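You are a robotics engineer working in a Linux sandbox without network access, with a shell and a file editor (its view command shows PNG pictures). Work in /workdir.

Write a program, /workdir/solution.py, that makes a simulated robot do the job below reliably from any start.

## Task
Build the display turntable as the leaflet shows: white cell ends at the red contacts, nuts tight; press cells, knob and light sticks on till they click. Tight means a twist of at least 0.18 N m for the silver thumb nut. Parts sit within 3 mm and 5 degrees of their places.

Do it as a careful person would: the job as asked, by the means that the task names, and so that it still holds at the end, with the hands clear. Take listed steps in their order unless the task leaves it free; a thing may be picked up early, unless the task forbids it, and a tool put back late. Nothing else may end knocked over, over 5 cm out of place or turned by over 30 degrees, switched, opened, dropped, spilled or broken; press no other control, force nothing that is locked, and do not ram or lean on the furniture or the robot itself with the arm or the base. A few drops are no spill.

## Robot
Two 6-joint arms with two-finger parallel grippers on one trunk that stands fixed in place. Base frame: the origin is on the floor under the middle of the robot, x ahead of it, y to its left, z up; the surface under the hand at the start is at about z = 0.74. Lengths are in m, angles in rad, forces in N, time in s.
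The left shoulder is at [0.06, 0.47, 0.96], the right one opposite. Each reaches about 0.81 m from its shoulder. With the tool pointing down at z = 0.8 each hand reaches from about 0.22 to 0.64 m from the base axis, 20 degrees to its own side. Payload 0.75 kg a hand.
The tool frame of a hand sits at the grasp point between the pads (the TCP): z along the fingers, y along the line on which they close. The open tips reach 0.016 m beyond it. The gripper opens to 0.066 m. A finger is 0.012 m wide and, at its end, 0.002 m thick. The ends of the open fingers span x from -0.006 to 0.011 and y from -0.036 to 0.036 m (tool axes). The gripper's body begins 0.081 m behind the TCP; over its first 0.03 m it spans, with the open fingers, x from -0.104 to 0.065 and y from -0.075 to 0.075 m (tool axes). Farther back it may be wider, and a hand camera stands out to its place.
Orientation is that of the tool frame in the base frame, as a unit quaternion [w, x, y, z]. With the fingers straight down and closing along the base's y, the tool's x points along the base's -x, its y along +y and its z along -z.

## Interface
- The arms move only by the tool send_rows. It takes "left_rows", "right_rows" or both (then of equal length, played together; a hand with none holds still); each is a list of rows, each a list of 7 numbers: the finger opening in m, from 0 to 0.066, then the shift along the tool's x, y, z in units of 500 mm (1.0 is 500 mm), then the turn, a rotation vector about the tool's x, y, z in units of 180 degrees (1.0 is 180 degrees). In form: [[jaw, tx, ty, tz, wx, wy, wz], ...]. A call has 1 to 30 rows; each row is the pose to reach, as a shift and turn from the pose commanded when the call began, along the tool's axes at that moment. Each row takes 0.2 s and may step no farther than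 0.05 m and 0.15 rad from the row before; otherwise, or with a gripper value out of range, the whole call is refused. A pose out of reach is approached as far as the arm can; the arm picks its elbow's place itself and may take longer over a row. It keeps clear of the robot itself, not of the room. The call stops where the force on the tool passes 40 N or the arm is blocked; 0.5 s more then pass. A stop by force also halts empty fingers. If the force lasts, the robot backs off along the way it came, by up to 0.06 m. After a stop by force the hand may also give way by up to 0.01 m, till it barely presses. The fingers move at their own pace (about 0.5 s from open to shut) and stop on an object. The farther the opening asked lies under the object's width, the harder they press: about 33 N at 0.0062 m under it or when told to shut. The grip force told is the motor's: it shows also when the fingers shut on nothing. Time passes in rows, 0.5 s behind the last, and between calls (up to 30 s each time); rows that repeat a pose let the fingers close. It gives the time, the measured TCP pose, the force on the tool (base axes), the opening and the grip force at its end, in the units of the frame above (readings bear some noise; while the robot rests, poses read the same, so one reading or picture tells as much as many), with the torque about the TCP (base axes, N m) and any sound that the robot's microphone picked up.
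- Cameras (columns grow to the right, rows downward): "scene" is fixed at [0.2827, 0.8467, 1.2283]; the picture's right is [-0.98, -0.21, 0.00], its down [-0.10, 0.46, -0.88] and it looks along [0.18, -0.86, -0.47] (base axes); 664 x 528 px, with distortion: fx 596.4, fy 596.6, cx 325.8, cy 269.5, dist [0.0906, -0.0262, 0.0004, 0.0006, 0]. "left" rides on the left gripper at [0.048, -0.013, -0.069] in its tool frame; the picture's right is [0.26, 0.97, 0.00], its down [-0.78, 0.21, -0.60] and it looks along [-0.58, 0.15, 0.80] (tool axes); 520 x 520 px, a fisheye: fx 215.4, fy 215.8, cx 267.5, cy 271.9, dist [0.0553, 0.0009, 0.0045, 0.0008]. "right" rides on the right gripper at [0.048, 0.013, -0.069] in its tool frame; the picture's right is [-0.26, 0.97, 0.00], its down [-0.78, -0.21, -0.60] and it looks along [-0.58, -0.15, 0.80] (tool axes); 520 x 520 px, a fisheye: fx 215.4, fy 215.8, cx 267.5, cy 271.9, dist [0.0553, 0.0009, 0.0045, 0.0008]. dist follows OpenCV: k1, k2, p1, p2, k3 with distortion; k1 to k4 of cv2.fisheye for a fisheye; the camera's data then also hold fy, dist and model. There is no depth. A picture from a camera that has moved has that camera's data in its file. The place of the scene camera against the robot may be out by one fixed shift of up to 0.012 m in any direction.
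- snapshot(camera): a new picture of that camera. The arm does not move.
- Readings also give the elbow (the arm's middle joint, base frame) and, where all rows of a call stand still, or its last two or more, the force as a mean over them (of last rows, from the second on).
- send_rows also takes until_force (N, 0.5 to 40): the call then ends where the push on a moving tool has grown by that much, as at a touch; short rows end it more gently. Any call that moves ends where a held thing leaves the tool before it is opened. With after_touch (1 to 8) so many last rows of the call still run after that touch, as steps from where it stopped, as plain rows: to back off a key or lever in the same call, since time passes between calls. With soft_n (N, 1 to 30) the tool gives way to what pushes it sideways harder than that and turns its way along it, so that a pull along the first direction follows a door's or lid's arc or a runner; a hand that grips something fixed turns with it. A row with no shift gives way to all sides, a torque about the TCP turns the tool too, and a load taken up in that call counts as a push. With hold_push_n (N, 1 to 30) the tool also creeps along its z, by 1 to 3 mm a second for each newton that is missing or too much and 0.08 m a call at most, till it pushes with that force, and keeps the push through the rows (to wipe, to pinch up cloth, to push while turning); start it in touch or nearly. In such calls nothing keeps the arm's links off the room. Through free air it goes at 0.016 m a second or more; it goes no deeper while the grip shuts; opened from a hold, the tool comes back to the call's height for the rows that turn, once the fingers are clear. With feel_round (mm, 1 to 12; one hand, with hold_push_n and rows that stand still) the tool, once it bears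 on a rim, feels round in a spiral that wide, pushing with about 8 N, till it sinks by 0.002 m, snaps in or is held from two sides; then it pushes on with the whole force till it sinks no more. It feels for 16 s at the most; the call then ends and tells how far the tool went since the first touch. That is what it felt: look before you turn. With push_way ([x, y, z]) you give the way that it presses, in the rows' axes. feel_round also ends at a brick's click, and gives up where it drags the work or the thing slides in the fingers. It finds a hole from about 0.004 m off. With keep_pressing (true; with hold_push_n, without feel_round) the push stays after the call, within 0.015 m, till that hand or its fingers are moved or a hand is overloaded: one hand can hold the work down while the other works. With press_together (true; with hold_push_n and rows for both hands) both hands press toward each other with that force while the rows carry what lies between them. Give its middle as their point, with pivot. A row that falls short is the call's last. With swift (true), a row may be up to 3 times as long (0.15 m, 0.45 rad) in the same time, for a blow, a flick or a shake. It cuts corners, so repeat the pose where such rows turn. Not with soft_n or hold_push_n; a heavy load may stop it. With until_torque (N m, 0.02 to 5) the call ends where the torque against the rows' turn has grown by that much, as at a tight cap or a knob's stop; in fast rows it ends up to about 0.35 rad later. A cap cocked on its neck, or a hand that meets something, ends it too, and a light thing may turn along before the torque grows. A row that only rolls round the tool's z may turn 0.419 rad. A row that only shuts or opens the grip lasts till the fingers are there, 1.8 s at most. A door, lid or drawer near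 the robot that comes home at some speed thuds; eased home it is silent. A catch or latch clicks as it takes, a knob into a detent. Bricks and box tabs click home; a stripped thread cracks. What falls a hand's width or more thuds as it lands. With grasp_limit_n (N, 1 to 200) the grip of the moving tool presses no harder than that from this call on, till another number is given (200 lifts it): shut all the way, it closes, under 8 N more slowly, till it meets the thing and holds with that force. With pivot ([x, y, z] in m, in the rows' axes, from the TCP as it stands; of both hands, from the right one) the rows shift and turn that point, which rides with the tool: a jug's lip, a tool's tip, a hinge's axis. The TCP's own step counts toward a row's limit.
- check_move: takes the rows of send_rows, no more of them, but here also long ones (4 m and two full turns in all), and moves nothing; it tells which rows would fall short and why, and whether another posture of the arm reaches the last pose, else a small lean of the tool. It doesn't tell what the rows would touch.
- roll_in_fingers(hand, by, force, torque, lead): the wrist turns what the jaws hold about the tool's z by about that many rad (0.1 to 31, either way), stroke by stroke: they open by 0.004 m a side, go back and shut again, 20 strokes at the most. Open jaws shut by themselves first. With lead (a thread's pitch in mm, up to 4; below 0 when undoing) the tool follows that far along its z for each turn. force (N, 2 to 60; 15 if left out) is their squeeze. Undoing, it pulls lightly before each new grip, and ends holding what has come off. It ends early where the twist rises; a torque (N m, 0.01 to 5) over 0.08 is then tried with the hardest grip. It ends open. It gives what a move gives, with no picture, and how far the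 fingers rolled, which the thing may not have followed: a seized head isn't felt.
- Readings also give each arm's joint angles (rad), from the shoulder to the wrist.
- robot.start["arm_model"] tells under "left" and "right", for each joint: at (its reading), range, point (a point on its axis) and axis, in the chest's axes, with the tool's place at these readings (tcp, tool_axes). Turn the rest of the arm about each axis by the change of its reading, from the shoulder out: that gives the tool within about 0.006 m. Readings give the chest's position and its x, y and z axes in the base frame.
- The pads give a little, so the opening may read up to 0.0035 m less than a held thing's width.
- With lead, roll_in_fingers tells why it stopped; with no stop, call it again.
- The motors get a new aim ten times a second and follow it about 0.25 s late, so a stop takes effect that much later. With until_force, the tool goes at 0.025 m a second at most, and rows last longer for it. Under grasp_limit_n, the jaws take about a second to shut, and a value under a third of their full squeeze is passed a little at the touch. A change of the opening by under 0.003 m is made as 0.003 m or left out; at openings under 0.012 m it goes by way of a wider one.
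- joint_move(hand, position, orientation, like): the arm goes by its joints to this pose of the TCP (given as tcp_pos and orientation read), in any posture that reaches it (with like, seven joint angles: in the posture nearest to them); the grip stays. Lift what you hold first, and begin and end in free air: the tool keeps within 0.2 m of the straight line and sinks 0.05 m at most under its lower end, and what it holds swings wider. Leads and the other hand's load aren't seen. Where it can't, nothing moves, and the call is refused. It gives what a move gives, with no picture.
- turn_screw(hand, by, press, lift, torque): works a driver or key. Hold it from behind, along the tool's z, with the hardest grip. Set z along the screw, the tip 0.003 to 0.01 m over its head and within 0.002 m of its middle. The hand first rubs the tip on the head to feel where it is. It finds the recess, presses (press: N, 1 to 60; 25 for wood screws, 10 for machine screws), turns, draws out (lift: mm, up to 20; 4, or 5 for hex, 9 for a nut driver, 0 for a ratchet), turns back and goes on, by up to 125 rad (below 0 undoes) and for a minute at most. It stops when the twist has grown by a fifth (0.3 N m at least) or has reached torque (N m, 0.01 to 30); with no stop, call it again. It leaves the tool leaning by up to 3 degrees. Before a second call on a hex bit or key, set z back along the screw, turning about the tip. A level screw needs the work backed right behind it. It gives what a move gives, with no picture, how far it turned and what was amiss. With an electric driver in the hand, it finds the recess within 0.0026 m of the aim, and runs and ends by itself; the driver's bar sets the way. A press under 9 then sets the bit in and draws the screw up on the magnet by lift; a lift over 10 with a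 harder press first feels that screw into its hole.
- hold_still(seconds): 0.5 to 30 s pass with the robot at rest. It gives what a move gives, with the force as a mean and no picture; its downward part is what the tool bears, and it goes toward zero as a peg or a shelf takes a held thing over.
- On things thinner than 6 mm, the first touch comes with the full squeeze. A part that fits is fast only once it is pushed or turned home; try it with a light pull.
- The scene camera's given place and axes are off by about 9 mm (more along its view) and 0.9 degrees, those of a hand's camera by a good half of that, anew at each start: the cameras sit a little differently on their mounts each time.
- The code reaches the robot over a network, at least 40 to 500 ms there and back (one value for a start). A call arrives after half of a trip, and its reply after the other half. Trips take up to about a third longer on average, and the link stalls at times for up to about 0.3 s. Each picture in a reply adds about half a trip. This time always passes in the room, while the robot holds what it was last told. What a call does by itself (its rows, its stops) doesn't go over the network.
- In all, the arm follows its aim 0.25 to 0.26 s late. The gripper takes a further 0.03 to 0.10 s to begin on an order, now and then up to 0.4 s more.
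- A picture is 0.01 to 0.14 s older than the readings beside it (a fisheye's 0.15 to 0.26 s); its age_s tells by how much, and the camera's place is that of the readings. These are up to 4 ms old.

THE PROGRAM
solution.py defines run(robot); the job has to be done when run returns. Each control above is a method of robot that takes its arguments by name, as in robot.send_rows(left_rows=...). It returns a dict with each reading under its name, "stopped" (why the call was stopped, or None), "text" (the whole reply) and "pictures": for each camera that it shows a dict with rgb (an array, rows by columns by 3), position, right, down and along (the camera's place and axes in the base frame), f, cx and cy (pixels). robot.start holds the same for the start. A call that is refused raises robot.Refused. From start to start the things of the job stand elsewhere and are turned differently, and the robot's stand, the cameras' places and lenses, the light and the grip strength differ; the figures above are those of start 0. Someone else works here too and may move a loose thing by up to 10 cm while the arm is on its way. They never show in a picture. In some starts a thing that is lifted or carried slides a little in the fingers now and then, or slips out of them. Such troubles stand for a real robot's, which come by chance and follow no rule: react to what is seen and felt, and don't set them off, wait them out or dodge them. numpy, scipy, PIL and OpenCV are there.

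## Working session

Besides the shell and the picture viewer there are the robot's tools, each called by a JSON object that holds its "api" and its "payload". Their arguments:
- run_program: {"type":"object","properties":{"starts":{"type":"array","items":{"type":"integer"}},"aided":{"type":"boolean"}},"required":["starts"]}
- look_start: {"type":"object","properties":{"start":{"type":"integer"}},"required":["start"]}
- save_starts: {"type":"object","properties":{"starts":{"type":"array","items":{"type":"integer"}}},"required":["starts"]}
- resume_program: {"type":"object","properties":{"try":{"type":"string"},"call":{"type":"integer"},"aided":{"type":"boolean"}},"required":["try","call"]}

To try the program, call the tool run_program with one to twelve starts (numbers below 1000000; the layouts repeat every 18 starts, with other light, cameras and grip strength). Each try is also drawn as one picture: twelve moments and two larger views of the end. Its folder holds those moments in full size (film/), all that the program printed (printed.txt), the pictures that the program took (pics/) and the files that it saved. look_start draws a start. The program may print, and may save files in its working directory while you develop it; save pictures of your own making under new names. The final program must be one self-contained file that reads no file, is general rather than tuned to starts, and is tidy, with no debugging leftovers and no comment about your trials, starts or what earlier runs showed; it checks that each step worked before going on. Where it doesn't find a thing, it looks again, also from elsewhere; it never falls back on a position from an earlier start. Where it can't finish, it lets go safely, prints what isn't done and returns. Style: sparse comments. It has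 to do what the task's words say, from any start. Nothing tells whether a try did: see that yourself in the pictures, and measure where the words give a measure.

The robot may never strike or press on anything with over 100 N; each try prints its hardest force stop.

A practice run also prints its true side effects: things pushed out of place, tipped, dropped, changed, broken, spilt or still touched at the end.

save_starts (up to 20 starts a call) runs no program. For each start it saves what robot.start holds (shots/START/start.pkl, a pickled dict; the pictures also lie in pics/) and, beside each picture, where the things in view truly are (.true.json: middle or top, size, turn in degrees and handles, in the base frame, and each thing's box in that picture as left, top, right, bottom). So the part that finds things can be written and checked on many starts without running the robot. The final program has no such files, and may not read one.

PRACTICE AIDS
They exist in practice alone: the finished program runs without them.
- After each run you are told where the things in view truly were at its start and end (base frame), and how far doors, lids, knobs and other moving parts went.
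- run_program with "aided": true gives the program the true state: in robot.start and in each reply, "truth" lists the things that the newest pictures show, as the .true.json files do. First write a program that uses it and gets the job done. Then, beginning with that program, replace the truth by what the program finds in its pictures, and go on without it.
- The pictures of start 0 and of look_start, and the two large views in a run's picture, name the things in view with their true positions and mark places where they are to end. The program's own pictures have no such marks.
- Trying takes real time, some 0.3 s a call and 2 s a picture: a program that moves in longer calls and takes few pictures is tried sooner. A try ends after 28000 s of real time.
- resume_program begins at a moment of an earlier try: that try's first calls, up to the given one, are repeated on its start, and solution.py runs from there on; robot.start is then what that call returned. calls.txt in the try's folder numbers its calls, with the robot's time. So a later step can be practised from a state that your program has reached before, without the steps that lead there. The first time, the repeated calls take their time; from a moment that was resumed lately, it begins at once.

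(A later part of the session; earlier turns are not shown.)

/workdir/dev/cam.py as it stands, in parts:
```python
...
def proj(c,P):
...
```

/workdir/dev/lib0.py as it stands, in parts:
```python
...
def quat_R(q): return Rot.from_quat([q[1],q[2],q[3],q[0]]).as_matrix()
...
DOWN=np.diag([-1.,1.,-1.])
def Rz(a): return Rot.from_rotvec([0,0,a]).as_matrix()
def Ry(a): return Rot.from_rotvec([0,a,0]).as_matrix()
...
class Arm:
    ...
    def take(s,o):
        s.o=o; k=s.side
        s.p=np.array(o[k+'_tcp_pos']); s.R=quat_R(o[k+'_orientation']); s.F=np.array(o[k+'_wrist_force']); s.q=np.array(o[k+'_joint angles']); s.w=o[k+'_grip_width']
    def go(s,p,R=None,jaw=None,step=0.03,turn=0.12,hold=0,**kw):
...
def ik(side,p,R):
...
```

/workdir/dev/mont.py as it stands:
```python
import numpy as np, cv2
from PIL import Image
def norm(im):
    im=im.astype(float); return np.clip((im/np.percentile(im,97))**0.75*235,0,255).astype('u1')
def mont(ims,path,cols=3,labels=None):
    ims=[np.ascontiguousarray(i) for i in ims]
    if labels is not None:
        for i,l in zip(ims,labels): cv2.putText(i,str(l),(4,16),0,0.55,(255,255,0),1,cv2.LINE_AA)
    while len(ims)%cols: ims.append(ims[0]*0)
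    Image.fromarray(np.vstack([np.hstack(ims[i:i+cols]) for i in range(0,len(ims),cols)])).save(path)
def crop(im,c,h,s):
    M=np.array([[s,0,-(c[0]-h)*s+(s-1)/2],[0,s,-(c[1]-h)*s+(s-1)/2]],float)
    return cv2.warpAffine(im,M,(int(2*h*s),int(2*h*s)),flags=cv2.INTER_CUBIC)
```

View /workdir/dev/m1.png

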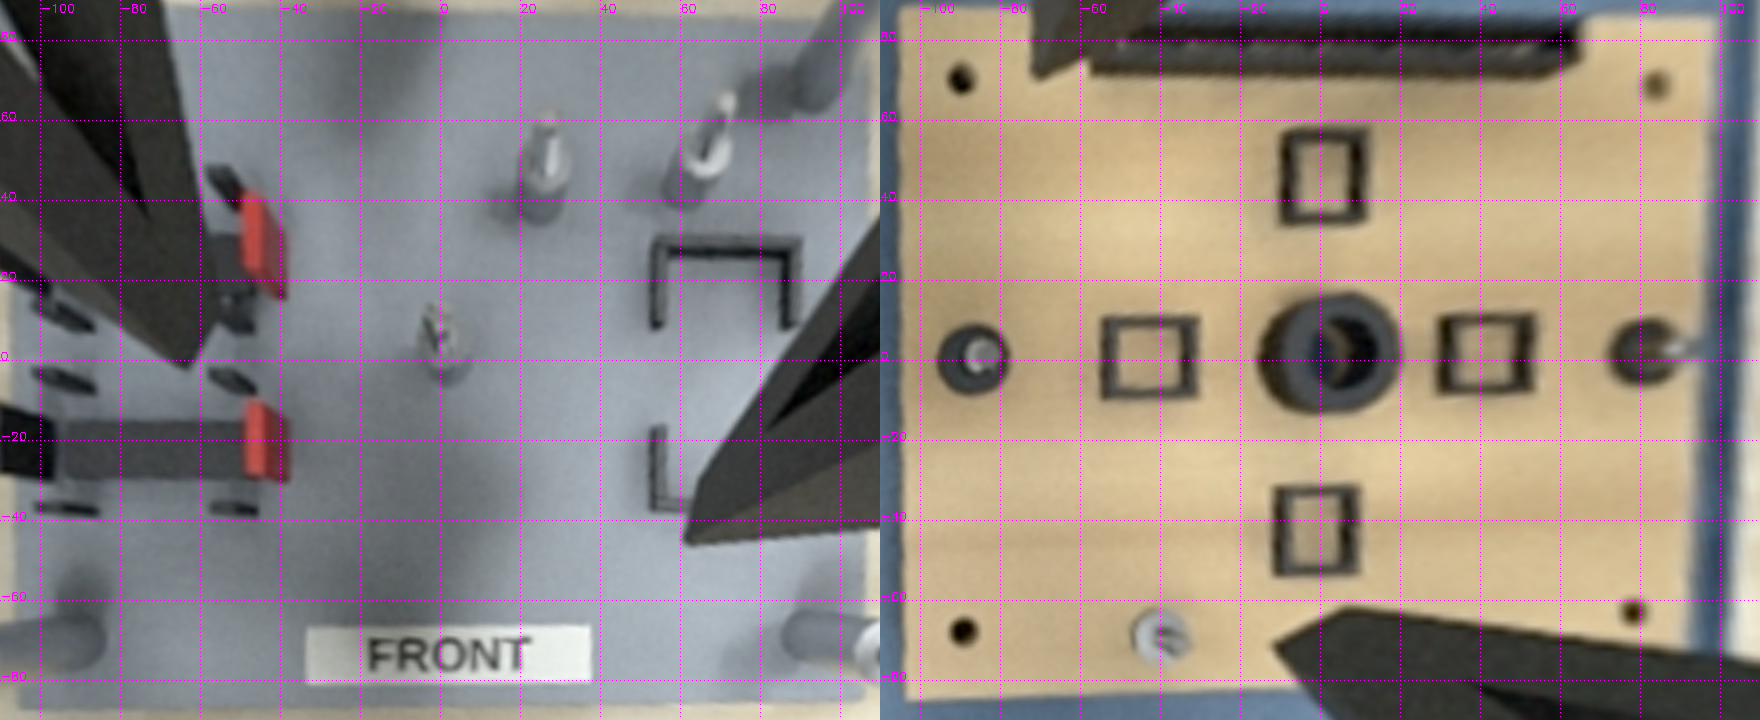

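```bash
cd /workdir; cat dev/lib0.py > solution.py; cat >> solution.py <<'E'
def run(robot):
    L=Arm(robot,'left'); R=Arm(robot,'right'); log=[]; mv=[]
    tr={t['name']:t for t in robot.start['truth']}
    B=np.array(tr['turntable base']['centre']); print(B)
    def rec(A,tag):
        mv.append(dict(tag=tag,side=A.side,cp=A.cp.copy(),cR=A.cR.copy(),p=A.p.copy(),R=A.R.copy(),q=A.q.copy(),F=A.F.copy(),t=A.o['t']))
    def snap(A,name):
        o=robot.snapshot(camera=A.side); o['name']=name; o['side']=A.side; o['mv']=len(mv)-1; log.append(o)
    R.go([0.3,-0.35,0.95]); L.go([0.3,0.35,0.95])
    for A,sg in ((L,1),(R,-1)):
        A.go([0.45,0.60*sg if sg>0 else -0.56,0.9],Rz(0.3*sg)@DOWN,hold=2)
        for j in (0.066,0.045,0.025,0.012,0.0):
            A.go(A.cp,jaw=j,hold=3); rec(A,'jaw'); snap(A,'finger')
        A.go([0.3,0.35*sg,0.95],DOWN,jaw=0.066)
    for A,sg in ((L,1),(R,-1)):
        d=B[:2]-[0.06,0.47*sg]; a0=np.arctan2(d[1],d[0]); D=np.linalg.norm(d)
        tilt=0 if sg>0 else 0.35
        p0=np.array([*(np.array([0.06,0.47*sg])+d/D*min(D,0.555+0.2*np.sin(tilt))),0.84])
        R0=Rz(a0)@Ry(-tilt)@DOWN
        A.go(p0,R0,hold=2); rec(A,'home'); snap(A,'base')
        for ax in range(3):
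            e=Rz(a0)[:,ax]
            for k,s in enumerate([2,4,6,8,10,12,10,8,6,4,2,0,-2,-4,-6,-8,-10,-12,-8,-4,0]):
                A.go(p0+e*s*0.001,hold=1); rec(A,f'ax{ax}')
                if k%3==2: snap(A,'base')
        for s in [0.02,0.04,0.06,0.04,0.02,0,-0.02,-0.04,-0.06,0]:
            A.go(p0,Rz(s)@R0,hold=1); rec(A,'yaw')
        for k in range(4):
            A.take(robot.hold_still(seconds=1.0)); rec(A,'still')
        A.go([0.3,0.35*sg,0.95],DOWN)
    pickle.dump((log,mv),open('log.pkl','wb'))
E
```

```text
(no output)
```

{"api": "run_program", "payload": {"starts": [3,7,2], "aided": true}}

```text
start 3: the program ran to its end; ended at 231 s after 228 calls; force stops 0; side effects: none; picture: runs/006_start3/film.png
truly, at the start (base frame, m): turntable base middle [0.398, 0.08, 0.77], turned -39.0 degrees; gear motor middle [0.417, -0.203, 0.757], turned 98.0 degrees; green gear middle [0.461, -0.117, 0.754], turned -89.0 degrees; blue gear middle [0.386, -0.118, 0.754], turned -89.0 degrees; orange gear middle [0.544, -0.115, 0.768], turned -89.0 degrees; plywood deck middle [0.452, 0.368, 0.763], turned -89.0 degrees; red wheel middle [0.285, 0.454, 0.751], turned -89.0 degrees; red wheel middle [0.287, 0.394, 0.751], turned -89.0 degrees; red wheel middle [0.288, 0.334, 0.751], turned -89.0 degrees; red wheel middle [0.289, 0.274, 0.751], turned -89.0 degrees; round platter middle [0.54, -0.242, 0.767], turned -101.0 degrees; green backdrop middle [0.57, 0.37, 0.794], turned -89.0 degrees; round cell middle [0.305, -0.152, 0.757], turned -89.0 degrees; round cell middle [0.307, -0.252, 0.757], turned -89.0 degrees; silver thumb nut middle [0.33, 0.455, 0.752], turned -89.0 degrees; silver thumb nut middle [0.332, 0.395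, 0.752], turned -89.0 degrees
truly, at the end (base frame, m): turntable base middle [0.398, 0.08, 0.77], turned -39.0 degrees; gear motor middle [0.417, -0.203, 0.757], turned 98.0 degrees; green gear middle [0.461, -0.117, 0.754], turned -89.0 degrees; blue gear middle [0.386, -0.118, 0.754], turned -89.0 degrees; orange gear middle [0.544, -0.115, 0.768], turned -89.0 degrees; plywood deck middle [0.452, 0.368, 0.763], turned -89.0 degrees; red wheel middle [0.285, 0.454, 0.751], turned -89.0 degrees; red wheel middle [0.287, 0.394, 0.751], turned -89.0 degrees; red wheel middle [0.288, 0.334, 0.751], turned -89.0 degrees; red wheel middle [0.289, 0.274, 0.751], turned -89.0 degrees; round platter middle [0.54, -0.242, 0.767], turned -101.0 degrees; green backdrop middle [0.57, 0.37, 0.794], turned -89.0 degrees; round cell middle [0.305, -0.152, 0.757], turned -89.0 degrees; round cell middle [0.307, -0.252, 0.757], turned -89.0 degrees; silver thumb nut middle [0.33, 0.455, 0.752], turned -89.0 degrees; silver thumb nut middle [0.332, 0.395, 0.752], turned -89.0 degrees
[0.398 0.08  0.77 ]

start 7: the program ran to its end; ended at 288 s after 228 calls; force stops 0; side effects: none; picture: runs/006_start7/film.png
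truly, at the start (base frame, m): turntable base middle [0.409, 0.067, 0.77], turned 27.0 degrees; gear motor middle [0.399, -0.189, 0.757], turned 62.0 degrees; green gear middle [0.46, -0.122, 0.754], turned -90.0 degrees; blue gear middle [0.385, -0.122, 0.754], turned -90.0 degrees; orange gear middle [0.543, -0.122, 0.768], turned -90.0 degrees; plywood deck middle [0.464, 0.362, 0.763], turned -90.0 degrees; red wheel middle [0.298, 0.45, 0.751], turned -90.0 degrees; red wheel middle [0.299, 0.39, 0.751], turned -90.0 degrees; red wheel middle [0.299, 0.331, 0.751], turned -90.0 degrees; red wheel middle [0.3, 0.271, 0.751], turned -90.0 degrees; round platter middle [0.521, -0.24, 0.767], turned -80.0 degrees; green backdrop middle [0.582, 0.362, 0.794], turned -90.0 degrees; round cell middle [0.304, -0.155, 0.757], turned -90.0 degrees; round cell middle [0.304, -0.255, 0.757], turned -90.0 degrees; silver thumb nut middle [0.343, 0.451, 0.752], turned -90.0 degrees; silver thumb nut middle [0.344, 0.391, 0.752], turned -90.0 degrees
truly, at the end (base frame, m): turntable base middle [0.409, 0.067, 0.77], turned 27.0 degrees; gear motor middle [0.399, -0.189, 0.757], turned 62.0 degrees; green gear middle [0.46, -0.122, 0.754], turned -90.0 degrees; blue gear middle [0.385, -0.122, 0.754], turned -90.0 degrees; orange gear middle [0.543, -0.122, 0.768], turned -90.0 degrees; plywood deck middle [0.464, 0.362, 0.763], turned -90.0 degrees; red wheel middle [0.298, 0.45, 0.751], turned -90.0 degrees; red wheel middle [0.299, 0.39, 0.751], turned -90.0 degrees; red wheel middle [0.299, 0.331, 0.751], turned -90.0 degrees; red wheel middle [0.3, 0.271, 0.751], turned -90.0 degrees; round platter middle [0.521, -0.24, 0.767], turned -80.0 degrees; green backdrop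 middle [0.582, 0.362, 0.794], turned -90.0 degrees; round cell middle [0.304, -0.155, 0.757], turned -90.0 degrees; round cell middle [0.304, -0.255, 0.757], turned -90.0 degrees; silver thumb nut middle [0.343, 0.451, 0.752], turned -90.0 degrees; silver thumb nut middle [0.344, 0.391, 0.752], turned -90.0 degrees
[0.409 0.067 0.77 ]

start 2: the program ran to its end; ended at 233 s after 228 calls; force stops 0; side effects: none; picture: runs/006_start2/film.png
truly, at the start (base frame, m): turntable base middle [0.426, 0.034, 0.77], turned 14.0 degrees; gear motor middle [0.397, -0.247, 0.757], turned -2.0 degrees; green gear middle [0.474, -0.172, 0.754], turned -92.0 degrees; blue gear middle [0.399, -0.17, 0.754], turned -92.0 degrees; orange gear middle [0.557, -0.175, 0.768], turned -92.0 degrees; plywood deck middle [0.457, 0.315, 0.763], turned -92.0 degrees; red wheel middle [0.295, 0.41, 0.751], turned -92.0 degrees; red wheel middle [0.293, 0.35, 0.751], turned -92.0 degrees; red wheel middle [0.291, 0.29, 0.751], turned -92.0 degrees; red wheel middle [0.289, 0.23, 0.751], turned -92.0 degrees; round platter middle [0.591, -0.35, 0.765], turned 13.0 degrees; green backdrop middle [0.575, 0.312, 0.794], turned -92.0 degrees; round cell middle [0.317, -0.2, 0.757], turned -92.0 degrees; round cell middle [0.314, -0.3, 0.757], turned -92.0 degrees; silver thumb nut middle [0.34, 0.409, 0.752], turned -92.0 degrees; silver thumb nut middle [0.338, 0.349, 0.752], turned -92.0 degrees
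truly, at the end (base frame, m): turntable base middle [0.426, 0.034, 0.77], turned 14.0 degrees; gear motor middle [0.397, -0.247, 0.757], turned -2.0 degrees; green gear middle [0.474, -0.172, 0.754], turned -92.0 degrees; blue gear middle [0.399, -0.17, 0.754], turned -92.0 degrees; orange gear middle [0.557, -0.175, 0.768], turned -92.0 degrees; plywood deck middle [0.457, 0.315, 0.763], turned -92.0 degrees; red wheel middle [0.295, 0.41, 0.751], turned -92.0 degrees; red wheel middle [0.293, 0.35, 0.751], turned -92.0 degrees; red wheel middle [0.291, 0.29, 0.751], turned -92.0 degrees; red wheel middle [0.289, 0.23, 0.751], turned -92.0 degrees; round platter middle [0.591, -0.35, 0.765], turned 13.0 degrees; green backdrop middle [0.575, 0.312, 0.794], turned -92.0 degrees; round cell middle [0.317, -0.2, 0.757], turned -92.0 degrees; round cell middle [0.314, -0.3, 0.757], turned -92.0 degrees; silver thumb nut middle [0.34, 0.409, 0.752], turned -92.0 degrees; silver thumb nut middle [0.338, 0.349, 0.752], turned -92.0 degrees
[0.426 0.034 0.77 ]
```

```bash
cd /workdir; python3 -c "import matplotlib; print(matplotlib.__version__)"; python3 - <<'E'
import sys; sys.path.insert(0,'/workdir/dev')
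from mont import *; from lib0 import *; import pickle
np.set_printoptions(precision=1,suppress=True,linewidth=200)
log,mv=pickle.load(open('runs/006_start3/log.pkl','rb'))
for m in mv:
    if m['side']=='left' and m['tag']!='jaw':
        qc=ik('left',m['cp'],m['cR']); qm=ik('left',m['p'],m['R'])
        if m['tag']=='home': q0=qc; p0=m['cp']; Rr=Rz(-q0[0]); print(q0.round(3).tolist())
        i=[0,1,3,4,5,6]
        print(m['tag'],(m['cp']-p0)@Rr*1e3,(m['p']-p0)@Rr*1e3,((qc-q0)*1e3)[i],((m['q']-qc)*1e3)[i],m['F']@Rr)
g=lambda i:norm(log[i]['pictures'][log[i]['side']]['rgb'])
mont([g(i) for i in (0,2,4,5,7,9)],'dev/m1.png')
E
```

```text
[0.857, 0.695, 0.0, 1.259, -0.0, 1.187, 0.0]
home [0. 0. 0.] [-1.   6.4 -0.4] [0. 0. 0. 0. 0. 0.] [-8.7  2.7 -4.  -9.   9.7 10. ] [-8.3 -0.1  0.3]
ax0 [ 2. -0. -0.] [1.3 6.2 0.7] [  0.    7.  -12.9   0.    6.   -0. ] [-8.7  4.7 -9.  -9.  14.7 10. ] [-7.7  0.2  1. ]
ax0 [ 4. -0. -0.] [ 3.   6.  -0.4] [  0.  14. -26.   0.  12.  -0.] [-8.7  6.7 -7.9 -9.  13.6 10. ] [-8.6  0.7  0.4]
ax0 [ 6. -0. -0.] [ 4.5  5.9 -0.7] [  0.   21.1 -39.3   0.   18.2  -0. ] [-8.7  4.6 -4.7 -9.  10.5 10. ] [-8.  -0.6  0.6]
ax0 [ 8. -0. -0.] [ 6.9  5.8 -0.4] [  0.   28.3 -52.7   0.   24.4  -0. ] [-8.7  4.4 -7.3 -9.  11.3 10. ] [-8.1 -0.   0.4]
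ax0 [10. -0. -0.] [ 8.9  5.8 -0.5] [  0.   35.6 -66.3   0.   30.7   0. ] [-6.7  4.1 -5.7 -9.  11.  10. ] [-8.9  0.6  0.7]
ax0 [12. -0. -0.] [11.1  5.6 -0.6] [  0.   42.9 -80.    0.   37.1  -0. ] [-6.7  3.8 -4.  -9.  11.6 10. ] [-9.5  0.6  0.7]
ax0 [10. -0. -0.] [11.5  5.5 -0.6] [  0.   35.6 -66.3   0.   30.7   0. ] [ -6.7  13.1 -19.7  -9.   16.   10. ] [ 1.8 -0.   0.9]
ax0 [ 8. -0. -0.] [ 9.1  5.5 -3.8] [  0.   28.3 -52.7   0.   24.4  -0. ] [ -6.7  20.4 -21.3  -9.   17.3   9. ] [ 5.9  0.1 -1.2]
ax0 [ 6. -0. -0.] [ 5.7  5.4 -8.9] [  0.   21.1 -39.3   0.   18.2  -0. ] [ -6.7  25.6 -16.7  -9.   10.5   5. ] [ 9.1  0.4 -1.4]
ax0 [ 4. -0. -0.] [  2.7   5.2 -10.8] [  0.  14. -26.   0.  12.  -0.] [-6.7 25.7 -9.9 -9.   4.6  3. ] [ 7.4 -0.8 -2.8]
ax0 [ 2. -0. -0.] [  1.3   5.  -10.5] [  0.    7.  -12.9   0.    6.   -0. ] [ -6.7  27.7 -12.   -9.    5.7   3. ] [ 9.9 -0.1 -1.4]
ax0 [ 0. -0. -0.] [ -0.4   5.1 -10.2] [ 0.  0. -0.  0.  0.  0.] [ -6.7  28.7 -16.   -9.    8.7   3. ] [ 9.4  0.5 -2.1]
ax0 [-2. -0. -0.] [ -2.4   5.  -11.2] [ 0.  -6.9 12.8 -0.  -5.9 -0. ] [ -6.7  30.6 -14.8  -9.    7.6   3. ] [ 9.6  0.1 -1.6]
ax0 [-4. -0. -0.] [ -4.5   4.8 -10.8] [  0.  -13.7  25.5  -0.  -11.7  -0. ] [ -6.7  28.4 -13.4  -9.    7.4   3. ] [ 9.   0.3 -1.7]
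ax0 [-6. -0. -0.] [ -6.3   4.8 -10.4] [  0.  -20.5  38.   -0.  -17.5  -0. ] [ -6.7  28.2 -14.   -9.    8.1   3. ] [ 8.8  1.1 -2.5]
ax0 [-8. -0. -0.] [-8.3  4.6 -9.9] [  0.  -27.3  50.4  -0.  -23.2  -0. ] [ -4.7  27.  -12.4  -9.    6.8   3. ] [ 8.8  0.6 -2.7]
ax0 [-10.  -0.  -0.] [-10.5   4.5 -10.7] [  0.  -33.9  62.7  -0.  -28.8  -0. ] [ -4.7  27.6 -10.6  -9.    5.4   3. ] [ 8.5 -0.7 -3.1]
ax0 [-12.  -0.  -0.] [-12.2   4.7 -10.2] [  0.  -40.5  74.9  -0.  -34.3  -0. ] [ -4.7  29.2 -14.8  -9.    8.    3. ] [ 8.9  0.4 -1.7]
ax0 [-8. -0. -0.] [-10.2   4.3  -7. ] [  0.  -27.3  50.4  -0.  -23.2  -0. ] [-4.7 14.  -2.4 -9.   4.8  3. ] [-2.8  0.   1. ]
ax0 [-4. -0. -0.] [-5.9  4.6 -1.4] [  0.  -13.7  25.5  -0.  -11.7  -0. ] [-4.7  0.4  1.6 -9.   4.4  3. ] [-6.6  0.7 -0.1]
ax0 [ 0. -0. -0.] [-1.5  4.5 -0.4] [ 0.  0. -0.  0.  0.  0.] [ -4.7  -0.3   3.  -10.    2.7   3. ] [-8.3  0.5  0.3]
ax1 [ 0.  2. -0.] [-1.1  4.4 -0.8] [-3.9  0.  -0.  -0.   0.  -3.9] [ -0.8   0.7   1.1 -10.    2.7   6.9] [-7.5  0.1  0.4]
ax1 [ 0.  4. -0.] [-0.9  4.3 -0.3] [-7.8  0.1 -0.1 -0.   0.  -7.8] [  3.    0.6  -1.9 -10.    6.6   7.8] [-7.4 -0.9  0. ]
ax1 [ 0.  6. -0.] [-0.7  5.3 -0.2] [-11.6   0.1  -0.2  -0.    0.1 -11.6] [  4.9   2.6  -1.7 -10.    4.6   8.6] [-2.5 -0.6  1. ]
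ax1 [ 0.  8. -0.] [-0.4  7.6 -0.4] [-15.5   0.2  -0.4  -0.    0.2 -15.5] [  3.8   2.5  -1.6 -10.    4.5   8.5] [-4.9 -0.5  0.9]
ax1 [ 0. 10. -0.] [-0.6  9.9 -0.4] [-19.4   0.3  -0.6  -0.    0.3 -19.4] [  3.7   2.4  -1.3 -10.    4.4   7.4] [-4.8 -0.7  0.4]
ax1 [ 0. 12. -0.] [-0.4 10.9 -0.3] [-23.2   0.5  -0.9  -0.    0.4 -23.2] [  6.5   2.2  -1.1 -10.    4.3   9.2] [-2.9 -0.8  0.5]
ax1 [ 0. 10. -0.] [-0.4 11.  -0.3] [-19.4   0.3  -0.6  -0.    0.3 -19.4] [  2.7   2.4  -1.3 -10.    4.4   5.4] [-2.4 -0.5  0.1]
ax1 [ 0.  8. -0.] [-0.2 11.  -0.4] [-15.5   0.2  -0.4  -0.    0.2 -15.5] [ -1.2   2.5  -3.6 -10.    4.5   1.5] [-2.9 -0.1  1.6]
ax1 [ 0.  6. -0.] [-0.2 11.  -0.4] [-11.6   0.1  -0.2  -0.    0.1 -11.6] [ -5.1   2.6  -3.7 -10.    4.6  -2.4] [-4.6 -0.1  1.1]
ax1 [ 0.  4. -0.] [-0.4  9.3 -0.5] [-7.8  0.1 -0.1 -0.   0.  -7.8] [ -8.    2.6  -3.9 -10.    4.6  -4.2] [0.1 0.6 0.8]
ax1 [ 0.  2. -0.] [-0.1  7.5 -0.7] [-3.9  0.  -0.  -0.   0.  -3.9] [ -6.8   2.7  -3.9 -10.    4.7  -5.1] [-4.9 -0.2  0.6]
ax1 [ 0. -0. -0.] [-0.3  5.9 -0.8] [ 0.  0. -0.  0.  0.  0.] [ -8.7   4.7  -4.  -10.    4.7  -3. ] [-2.8  1.1  0.4]
ax1 [ 0. -2. -0.] [-0.   3.6 -0.7] [ 3.9  0.  -0.   0.   0.   3.9] [ -7.6   4.7  -3.9 -10.    4.7  -3.9] [-3.5  0.1  0.9]
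ax1 [ 0. -4. -0.] [-0.2  1.6 -0.9] [ 7.8  0.1 -0.1  0.   0.   7.8] [ -7.5   4.6  -3.9 -10.    4.6  -4.8] [-5.   0.9  1.8]
ax1 [ 0. -6. -0.] [-0.6 -0.7 -0.8] [11.6  0.1 -0.2  0.   0.1 11.6] [ -6.3   4.6  -3.7 -10.    6.6  -4.6] [-6.2  1.5  0. ]
ax1 [ 0. -8. -0.] [-0.3 -2.8 -0.9] [15.5  0.2 -0.4  0.   0.2 15.5] [ -6.2   4.5  -3.6 -10.    6.5  -3.5] [-2.9  0.3  1.1]
ax1 [  0. -10.  -0.] [-0.2 -4.8 -0.8] [19.4  0.3 -0.6  0.   0.3 19.4] [ -7.1   4.4  -3.3 -10.    6.4  -3.4] [-4.2  0.5  0.8]
ax1 [  0. -12.  -0.] [-0.2 -5.9 -0.7] [23.2  0.5 -0.9  0.   0.4 23.2] [ -9.    4.2  -5.1 -10.    6.3  -6.2] [-6.2  1.   0.1]
ax1 [ 0. -8. -0.] [ 0.  -6.  -0.7] [15.5  0.2 -0.4  0.   0.2 15.5] [ -1.2   4.5  -5.6 -10.    6.5   1.5] [-4.9 -0.6  0.1]
ax1 [ 0. -4. -0.] [-0.  -4.8 -0.8] [ 7.8  0.1 -0.1  0.   0.   7.8] [  4.5   4.6  -5.9 -10.    6.6   8.2] [-2.1 -1.1  0.6]
ax1 [ 0. -0. -0.] [-0.  -0.8 -0.9] [ 0.  0. -0.  0.  0.  0.] [  5.3   6.7  -6.  -10.    6.7   9. ] [-1.8 -1.2  1. ]
ax2 [ 0. -0.  2.] [-0.3 -0.7 -0.9] [ 0.  -2.8 -2.   0.   4.8 -0. ] [  5.3   9.5  -3.9 -10.    3.9   9. ] [-0.8 -0.1 -0.1]
ax2 [ 0. -0.  4.] [-1.1 -0.6 -0.7] [ 0.  -5.5 -4.1  0.   9.6  0. ] [  5.3  12.2  -1.9 -10.    4.    9. ] [-4.1 -0.9 -1.2]
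ax2 [ 0. -0.  6.] [-1.5 -0.5 -0.6] [ 0.  -8.3 -6.2  0.  14.5  0. ] [  5.3  15.   -1.7 -10.    2.2   9. ] [-3.5  0.  -0.7]
ax2 [ 0. -0.  8.] [-2.5 -0.2 -0.2] [  0.  -11.   -8.4   0.   19.4  -0. ] [  3.3  15.7   0.4 -10.    3.3   9. ] [-2.5 -0.2 -1.3]
ax2 [ 0. -0. 10.] [-3.2 -0.2 -0. ] [  0.  -13.6 -10.6   0.   24.2  -0. ] [  3.3  18.3   1.7 -10.    3.4   9. ] [-1.4 -0.1 -1.4]
ax2 [ 0. -0. 12.] [-3.5 -0.3  1.4] [  0.  -16.2 -12.9   0.   29.2  -0. ] [  3.3  20.9  -0.  -10.    5.5   7. ] [-1.4 -0.7 -2.6]
ax2 [ 0. -0. 10.] [-2.2 -0.2  1.6] [  0.  -13.6 -10.6   0.   24.2  -0. ] [  3.3  18.3  -2.3 -10.    4.4   7. ] [ 3.3 -0.6 -1.8]
ax2 [ 0. -0.  8.] [-1.3 -0.2  1.7] [  0.  -11.   -8.4   0.   19.4  -0. ] [  3.3  15.7  -4.6 -10.    4.3   7. ] [ 1.1  0.  -1.1]
ax2 [ 0. -0.  6.] [-0.3 -0.2  1.6] [ 0.  -8.3 -6.2  0.  14.5  0. ] [  3.3  13.   -6.7 -10.    4.2   7. ] [ 2.6 -0.  -0.6]
ax2 [ 0. -0.  4.] [-0.3 -0.   1.6] [ 0.  -5.5 -4.1  0.   9.6  0. ] [  3.3  10.2  -8.9 -10.    9.    7. ] [-1.2  0.3  0.6]
ax2 [ 0. -0.  2.] [ 1.4 -0.   1.3] [ 0.  -2.8 -2.   0.   4.8 -0. ] [  3.3   7.5 -10.9 -10.    4.9   7. ] [ 3.1 -0.1 -0.4]
ax2 [ 0. -0. -0.] [1.8 0.1 1.1] [ 0.  0. -0.  0.  0.  0.] [  3.3   4.7 -11.  -10.    8.7   7. ] [ 2.7 -0.7  1.2]
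ax2 [ 0. -0. -2.] [2.3 0.4 1. ] [ 0.   2.8  2.  -0.  -4.8 -0. ] [  3.3   1.9 -12.9 -10.    7.5   7. ] [ 2.  -1.3  2.4]
ax2 [ 0. -0. -4.] [ 1.6  0.  -0.9] [ 0.   5.7  3.9 -0.  -9.5 -0. ] [  2.3   1.   -9.8 -10.    7.2   7. ] [ 0.3 -0.8  1.4]
ax2 [ 0. -0. -6.] [ 2.   0.5 -2.3] [  0.    8.5   5.8  -0.  -14.3   0. ] [  2.3  -0.8 -11.7 -10.    7.    7. ] [ 0.5 -0.8  1.3]
ax2 [ 0. -0. -8.] [ 2.2  0.4 -4.3] [  0.   11.4   7.6  -0.  -19.   -0. ] [  2.3   0.3 -11.5 -10.    9.7   7. ] [-0.5 -0.5  2. ]
ax2 [  0.  -0. -10.] [ 2.6  0.7 -6.2] [  0.   14.4   9.3  -0.  -23.7  -0. ] [  2.3   0.3 -13.3 -10.    7.4   7. ] [ 1.5 -0.5  1.5]
ax2 [  0.  -0. -12.] [ 2.2  0.5 -8.4] [  0.   17.3  11.   -0.  -28.4  -0. ] [  2.3  -2.6 -10.  -10.    5.    7. ] [ 0.2 -1.1  1.8]
ax2 [ 0. -0. -8.] [ 0.9  0.8 -8.7] [  0.   11.4   7.6  -0.  -19.   -0. ] [  2.3   5.3  -6.5 -10.    2.7   7. ] [-2.5  0.  -0.1]
ax2 [ 0. -0. -4.] [-0.8  0.7 -8.5] [ 0.   5.7  3.9 -0.  -9.5 -0. ] [  2.3  11.   -2.8 -10.    2.2   7. ] [-0.4 -0.  -0.3]
ax2 [ 0. -0. -0.] [-3.   1.  -8.4] [ 0.  0. -0.  0.  0.  0.] [  2.3  16.7   1.  -10.    2.7   7. ] [-2.3 -0.5 -1.7]
yaw [ 0. -0. -0.] [-2.7  1.  -8. ] [ 0.  0. -0.  0.  0. 20.] [  2.3  14.7  -1.  -10.    2.7  -4. ] [-3.5  0.4 -1.6]
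yaw [ 0. -0. -0.] [-2.4  1.2 -7.9] [ 0.  0. -0.  0.  0. 40.] [  2.3  14.7  -1.  -10.    4.7  -7. ] [ 0.5 -0.3 -1.7]
yaw [ 0. -0. -0.] [-2.1  1.2 -7.8] [ 0.  0. -0.  0.  0. 60.] [  2.3  14.7  -1.  -10.    2.7  -4. ] [ 0.7  0.5 -0.6]
yaw [ 0. -0. -0.] [-1.9  1.3 -7.6] [ 0.  0. -0.  0.  0. 40.] [  2.3  14.7  -1.  -10.    1.7  11. ] [ 2.3 -0.1 -1.3]
yaw [ 0. -0. -0.] [-1.9  1.6 -6.3] [ 0.  0. -0.  0.  0. 20.] [  2.3  14.7  -4.  -14.    8.7  11. ] [-1.2 -0.8 -0.3]
yaw [ 0. -0. -0.] [-1.3  0.8 -6.5] [ 0.  0. -0.  0.  0. -0.] [ 2.3 14.7 -6.  -9.   4.7  5. ] [ 1.3 -0.1  0. ]
yaw [ 0. -0. -0.] [-1.6  1.4 -5.9] [  0.   0.  -0.   0.   0. -20.] [  2.3  14.7  -6.  -12.    8.7  15. ] [-2.3  0.4 -0.8]
yaw [ 0. -0. -0.] [-1.9  1.2 -5.8] [  0.   0.  -0.   0.   0. -40.] [  2.3  14.7  -6.  -10.    9.7   7. ] [-4.2 -1.3 -0.8]
yaw [ 0. -0. -0.] [-1.1  1.2 -5.7] [  0.   0.  -0.   0.   0. -60.] [  2.3  14.7  -6.  -10.    6.7   9. ] [ 1.3 -1.4 -0.2]
yaw [ 0. -0. -0.] [-1.5  1.7 -5.5] [ 0.  0. -0.  0.  0. -0.] [  2.3  14.7  -6.  -12.    9.7  -3. ] [-2.3  0.  -1.5]
still [ 0. -0. -0.] [-1.3  1.8 -5.3] [ 0.  0. -0.  0.  0. -0.] [  0.3  14.7  -6.  -12.    9.7  -3. ] [-1.1  0.1 -0.8]
still [ 0. -0. -0.] [-1.2  1.8 -5.2] [ 0.  0. -0.  0.  0. -0.] [  0.3  14.7  -8.  -14.    9.7  -3. ] [-0.5 -0.1 -1. ]
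still [ 0. -0. -0.] [-1.1  1.9 -5. ] [ 0.  0. -0.  0.  0. -0.] [  0.3  14.7  -8.  -14.    9.7  -3. ] [-0.6 -0.2 -1.5]
still [ 0. -0. -0.] [-1.   1.9 -4.8] [ 0.  0. -0.  0.  0. -0.] [  0.3  14.7  -8.  -14.    9.7  -2. ] [-0.5 -1.5 -0.9]Traceback (most recent call last):
  File "<string>", line 1, in <module>
    import matplotlib; print(matplotlib.__version__)
    ^^^^^^^^^^^^^^^^^
ModuleNotFoundError: No module named 'matplotlib'
```

View /workdir/dev/m1.png

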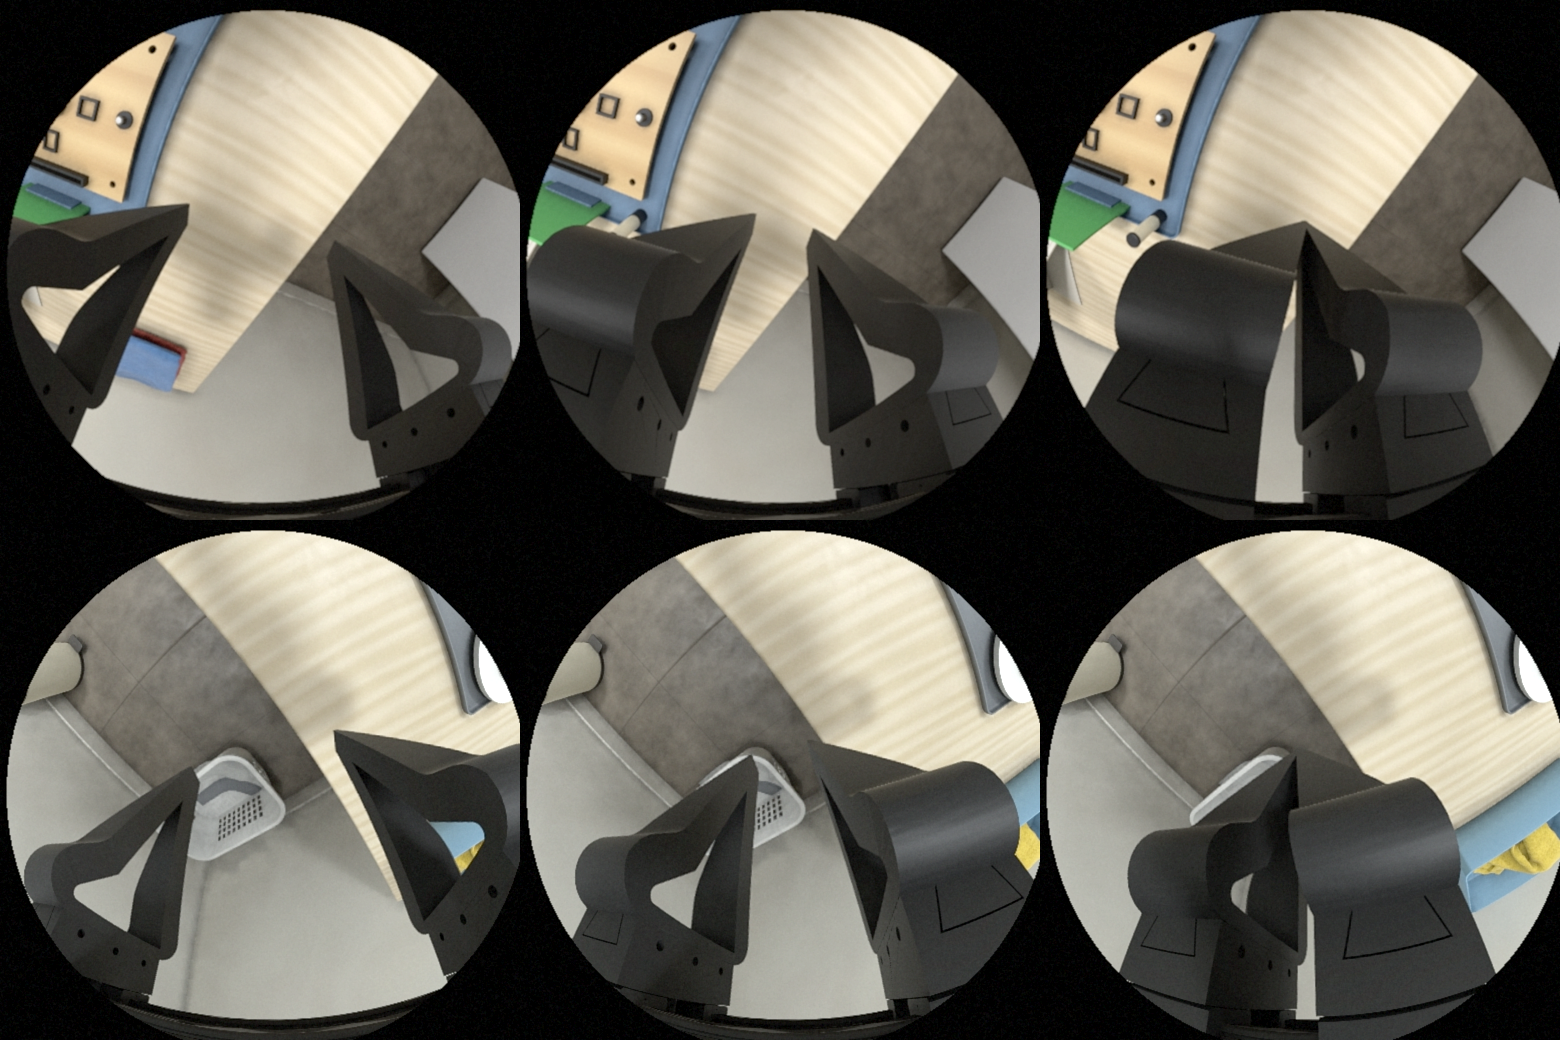

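```bash
cd /workdir
python3 - <<'E'
import sys; sys.path.insert(0,'/workdir/dev')
from mont import *; from cam import *; from lib0 import *; import pickle
log,mv=pickle.load(open('runs/006_start3/log.pkl','rb'))
def g(o,c,h,s):
    im=o['pictures'][o['side']]['rgb'].astype(float); im=np.clip((im/160)**0.5*255,0,255).astype('u1')
    im=crop(im,c,h,s)
    for k in range(0,520,20):
        u=int((k-c[0]+h)*s+(s-1)/2); v=int((k-c[1]+h)*s+(s-1)/2)
        if 0<=u<im.shape[1]: im[::6,u]=(255,0,255); cv2.putText(im,str(k),(u,12),0,0.4,(255,0,255))
        if 0<=v<im.shape[0]: im[v,::6]=(255,0,255); cv2.putText(im,str(k),(0,v),0,0.4,(255,0,255))
    return im
mont([g(log[1],(265,290),140,3),g(log[2],(265,290),140,3)],'dev/m1.png',cols=2)
for o in log[:10]: print(o['side'],o[o['side']+'_grip_width'],o[o['side']+'_grasp_force'])
E
```

```text
Traceback (most recent call last):
  File "<stdin>", line 13, in <module>
KeyError: 'left_grip_width'
```

View /workdir/dev/m1.png

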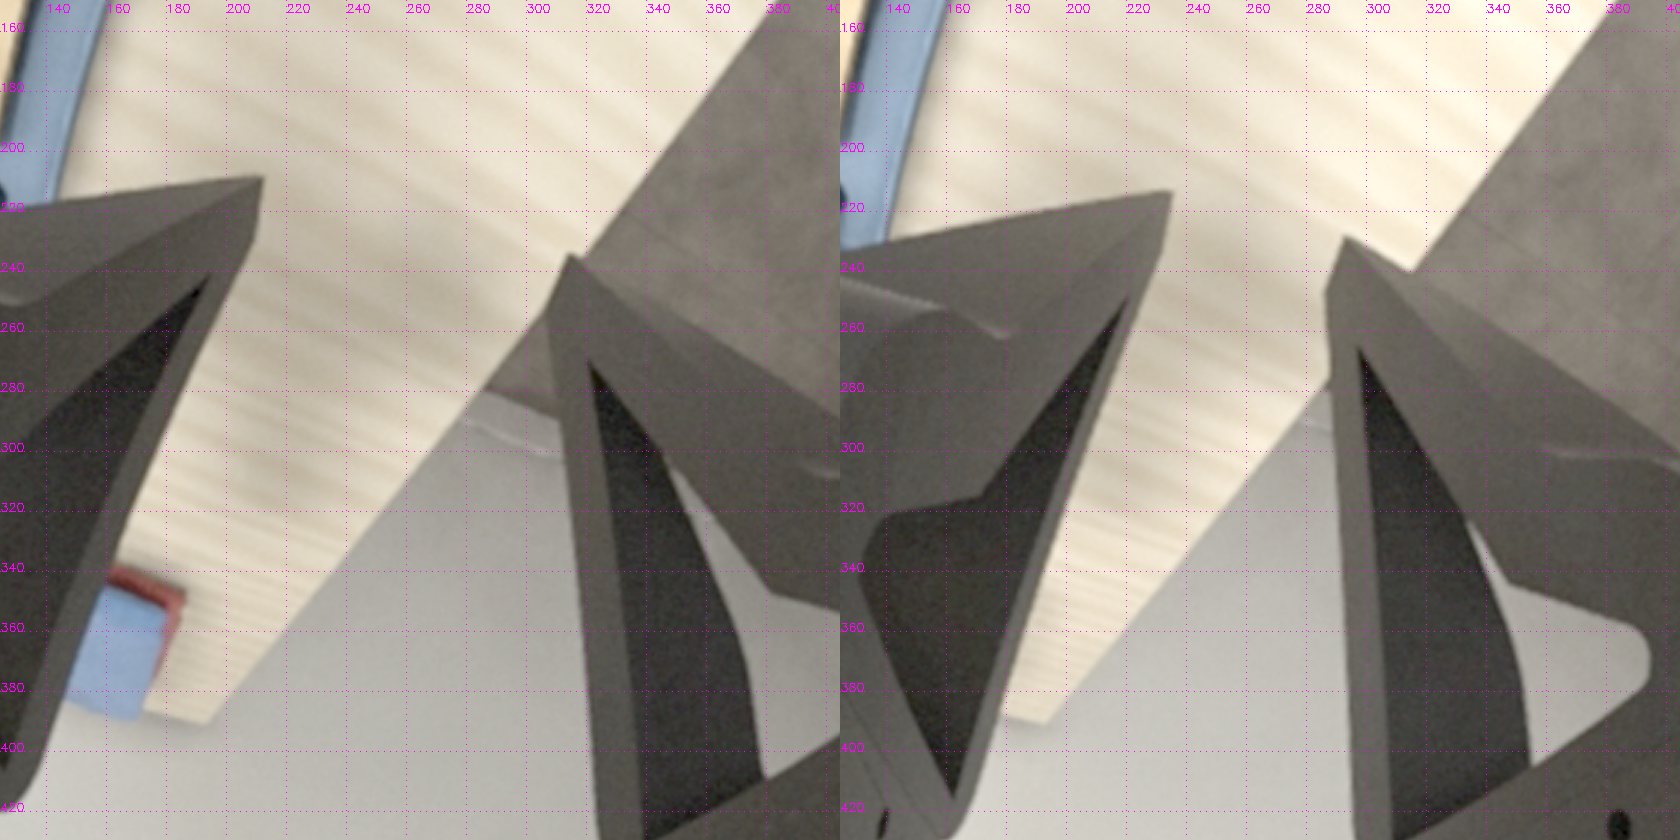

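```bash
cd /workdir; cat > dev/finger_fit.py <<'E'
import sys; sys.path.insert(0,'/workdir/dev')
from lib0 import *; from cam import *; import pickle, cv2
from scipy.optimize import least_squares
from scipy.ndimage import map_coordinates
from scipy.sparse import lil_matrix
np.set_printoptions(precision=2,suppress=True,linewidth=200)
def toolcam(o,side,c):
    p=np.array(o[side+'_tcp_pos']); R=quat_R(o[side+'_orientation'])
    return (c['position']-p)@R, np.array([c['right'],c['down'],c['along']])@R
import glob
sts={int(f.split('/')[-2]):pickle.load(open(f,'rb')) for f in glob.glob('/workdir/shots/*/start.pkl')}
nom={}
for side in ('left','right'):
    a=[toolcam(st,side,st['pictures'][side]) for st in sts.values()]
    nom[side]=(np.mean([x[0] for x in a],0),Rot.from_matrix([x[1] for x in a]).mean().as_matrix())
    print(side,nom[side][0]*1e3,np.std([x[0] for x in a],0)*1e3,(nom[side][1]*1e3).round(1).tolist())
pics=[]
for s,st in sts.items():
    for side in ('left','right'): pics.append((s,side,0.066,st['pictures'][side]))
for s in (3,7,2):
    log,mv=pickle.load(open(f'/workdir/runs/006_start{s}/log.pkl','rb'))
    for i,j in ((0,.066),(1,.045),(5,.066),(6,.045)): pics.append((s,log[i]['side'],j,log[i]['pictures'][log[i]['side']]))
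    for o in log[10:14]+log[-4:]: pics.append((s,o['side'],.066,o['pictures'][o['side']]))
keys=sorted({(p[0],p[1]) for p in pics})
def camd(c,side,x):
    d=dict(c); d['position']=nom[side][0]+x[:3]*1e-3; d['right'],d['down'],d['along']=nom[side][1]@Rot.from_rotvec(x[3:]*1e-3).as_matrix(); return d
# triangulate clicked points, start 3 left
c=camd(pics[0][3],'left',np.zeros(6))
def tri(obs):
    f=lambda v:np.concatenate([proj(c,np.array([v[0],sg*(j*500+v[1]),v[2]])*1e-3)-uv for sg,j,uv in obs])
    r=least_squares(f,[0,0,0.]); print(r.x,r.fun); return r.x
tri([(-1,.045,(212.5,209)),(-1,.025,(235.5,213.5)),(1,.045,(315,234.5)),(1,.025,(293,229))])
tri([(-1,.045,(209,230)),(-1,.025,(231.5,234)),(1,.045,(307,253)),(1,.025,(286.5,247))])
tri([(-1,.066,(100,403)),(-1,.025,(165,425)),(1,.066,(352,432)),(1,.025,(298,438))])
tri([(-1,.066,(70,218)),(1,.066,(450,312)),(1,.025,(397,302))])
E
python3 dev/finger_fit.py
```

```text
left [ 47.93 -12.62 -68.45] [0.99 0.89 1.26] [[255.8, 966.7, -0.2], [-775.7, 205.2, -596.9], [-577.0, 152.8, 802.3]]
right [ 47.75  13.15 -69.96] [1.11 1.14 0.18] [[-256.4, 966.6, -0.8], [-775.8, -206.3, -596.3], [-576.5, -152.3, 802.8]]
[-2.51  7.79 52.24] [ 4.55  1.35 -2.16  0.38 -2.06 -1.03  5.06  0.5 ]
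[-16.86   7.94  52.85] [ 4.81  0.86 -2.3   0.17 -1.75 -1.21  4.53  1.33]
[-40.84  16.15 -50.72] [12.6   4.7  -1.66 -2.94  0.2   2.61 11.98 -0.8 ]
[ 23.61  18.07 -33.2 ] [ 3.16  8.76 -1.11 -4.33  8.28 -4.11]
```

{"api": "save_starts", "payload": {"starts": [18,19,20,21,22,23,24,25,26,27,28,29,30,31,32,33,34,35]}}

```text
shots/18: start.pkl, pics/000_scene.true.json, pics/000_right.true.json, pics/000_left.true.json
shots/19: start.pkl, pics/000_scene.true.json, pics/000_right.true.json, pics/000_left.true.json
shots/20: start.pkl, pics/000_scene.true.json, pics/000_right.true.json, pics/000_left.true.json
shots/21: start.pkl, pics/000_scene.true.json, pics/000_right.true.json, pics/000_left.true.json
shots/22: start.pkl, pics/000_scene.true.json, pics/000_right.true.json, pics/000_left.true.json
shots/23: start.pkl, pics/000_scene.true.json, pics/000_right.true.json, pics/000_left.true.json
shots/24: start.pkl, pics/000_scene.true.json, pics/000_right.true.json, pics/000_left.true.json
shots/25: start.pkl, pics/000_scene.true.json, pics/000_right.true.json, pics/000_left.true.json
shots/26: start.pkl, pics/000_scene.true.json, pics/000_right.true.json, pics/000_left.true.json
shots/27: start.pkl, pics/000_scene.true.json, pics/000_right.true.json, pics/000_left.true.json
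shots/28: start.pkl, pics/000_scene.true.json, pics/000_right.true.json, pics/000_left.true.json
shots/29: start.pkl, pics/000_scene.true.json, pics/000_right.true.json, pics/000_left.true.json
shots/30: start.pkl, pics/000_scene.true.json, pics/000_right.true.json, pics/000_left.true.json
shots/31: start.pkl, pics/000_scene.true.json, pics/000_right.true.json, pics/000_left.true.json
shots/32: start.pkl, pics/000_scene.true.json, pics/000_right.true.json, pics/000_left.true.json
shots/33: start.pkl, pics/000_scene.true.json, pics/000_right.true.json, pics/000_left.true.json
shots/34: start.pkl, pics/000_scene.true.json, pics/000_right.true.json, pics/000_left.true.json
shots/35: start.pkl, pics/000_scene.true.json, pics/000_right.true.json, pics/000_left.true.json
```

```bash
cd /workdir; python3 - <<'E'
import re
s=open('dev/finger_fit.py').read()
s=s[:s.index('# triangulate')]
open('dev/finger_fit.py','w').write(s)
exec(s)
print(np.array([np.r_[toolcam(sts[k],'left',sts[k]['pictures']['left'])[0],toolcam(sts[k],'right',sts[k]['pictures']['right'])[0]]*1e3 for k in range(0,36,3)]))
c0=pics[0][3]
obs=[[(-1,.066,(188,204)),(1,.066,(334,241)),(-1,.045,(212.5,209)),(-1,.025,(235.5,213.5)),(1,.045,(315,234.5)),(1,.025,(293,229))],
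[(-1,.045,(209,230)),(-1,.025,(231.5,234)),(1,.045,(307,253)),(1,.025,(286.5,247))],
[(-1,.066,(100,403)),(-1,.025,(165,425)),(1,.066,(352,432)),(1,.025,(298,438))],
[(-1,.066,(70,218)),(1,.066,(450,312)),(1,.025,(397,302))]]
def f(x):
    c=camd(c0,'left',x[:6]); V=x[6:].reshape(-1,3)
    return np.concatenate([(proj(c,np.array([v[0],sg*(j*500+v[1]),v[2]])*1e-3)-uv)*(1 if k<2 else .1) for k,(v,o) in enumerate(zip(V,obs)) for sg,j,uv in o]+[x[:3]/10,x[3:6]/10,[V[0,2]-16,V[1,2]-16,(V[0,0]+V[1,0])/5]])
r=least_squares(f,np.r_[np.zeros(6),5,0,16,-5,0,16,-20,0,-50,20,15,-30.]); print(r.x[:6],r.x[6:].reshape(-1,3),r.fun)
E
```

```text
left [ 47.83 -12.68 -68.65] [0.93 0.87 0.93] [[256.1, 966.7, -0.1], [-775.6, 205.4, -596.9], [-577.0, 153.0, 802.3]]
right [ 47.88  12.9  -69.88] [1.23 1.26 0.2 ] [[-256.3, 966.6, -0.4], [-775.8, -205.9, -596.5], [-576.6, -152.6, 802.6]]
[[ 47.21 -11.41 -68.87  46.36  10.81 -69.97]
 [ 47.53 -13.34 -69.26  49.07  12.73 -69.66]
 [ 47.27 -13.51 -68.68  49.21  11.49 -69.96]
 [ 44.88 -11.62 -63.39  47.18  14.47 -70.23]
 [ 48.89 -13.36 -68.89  48.31  14.73 -69.99]
 [ 47.86 -11.88 -67.94  47.22  13.92 -69.8 ]
 [ 47.5  -13.39 -69.06  49.34  13.04 -69.55]
 [ 47.48 -13.78 -69.03  50.38  12.2  -69.95]
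 [ 46.91 -12.85 -68.86  48.66  11.6  -69.46]
 [ 47.59 -13.66 -68.82  49.17  12.79 -69.68]
 [ 47.11 -12.17 -69.11  47.39  11.19 -69.76]
 [ 47.1  -11.85 -69.01  47.06  11.29 -69.48]]
[-6.92  4.03 -0.34  0.52  0.43  9.12] [[  5.24   0.33  16.18]
 [ -4.38   0.29  15.82]
 [-27.76   7.32 -55.36]
 [ 21.68   9.24 -41.08]] [ 0.56  0.13  1.05 -0.53 -0.21  0.1  -0.18  0.76 -0.65  0.01  0.3  -0.27  0.17 -0.54 -0.36  0.36 -0.23 -0.43 -0.04  0.47  0.02  0.04  0.02 -0.24  0.08  0.29 -0.05 -0.04 -1.    0.44 -0.17 -0.31 -0.63
 -0.64 -0.69  0.4  -0.03  0.05  0.04  0.91  0.18 -0.18  0.17]
```

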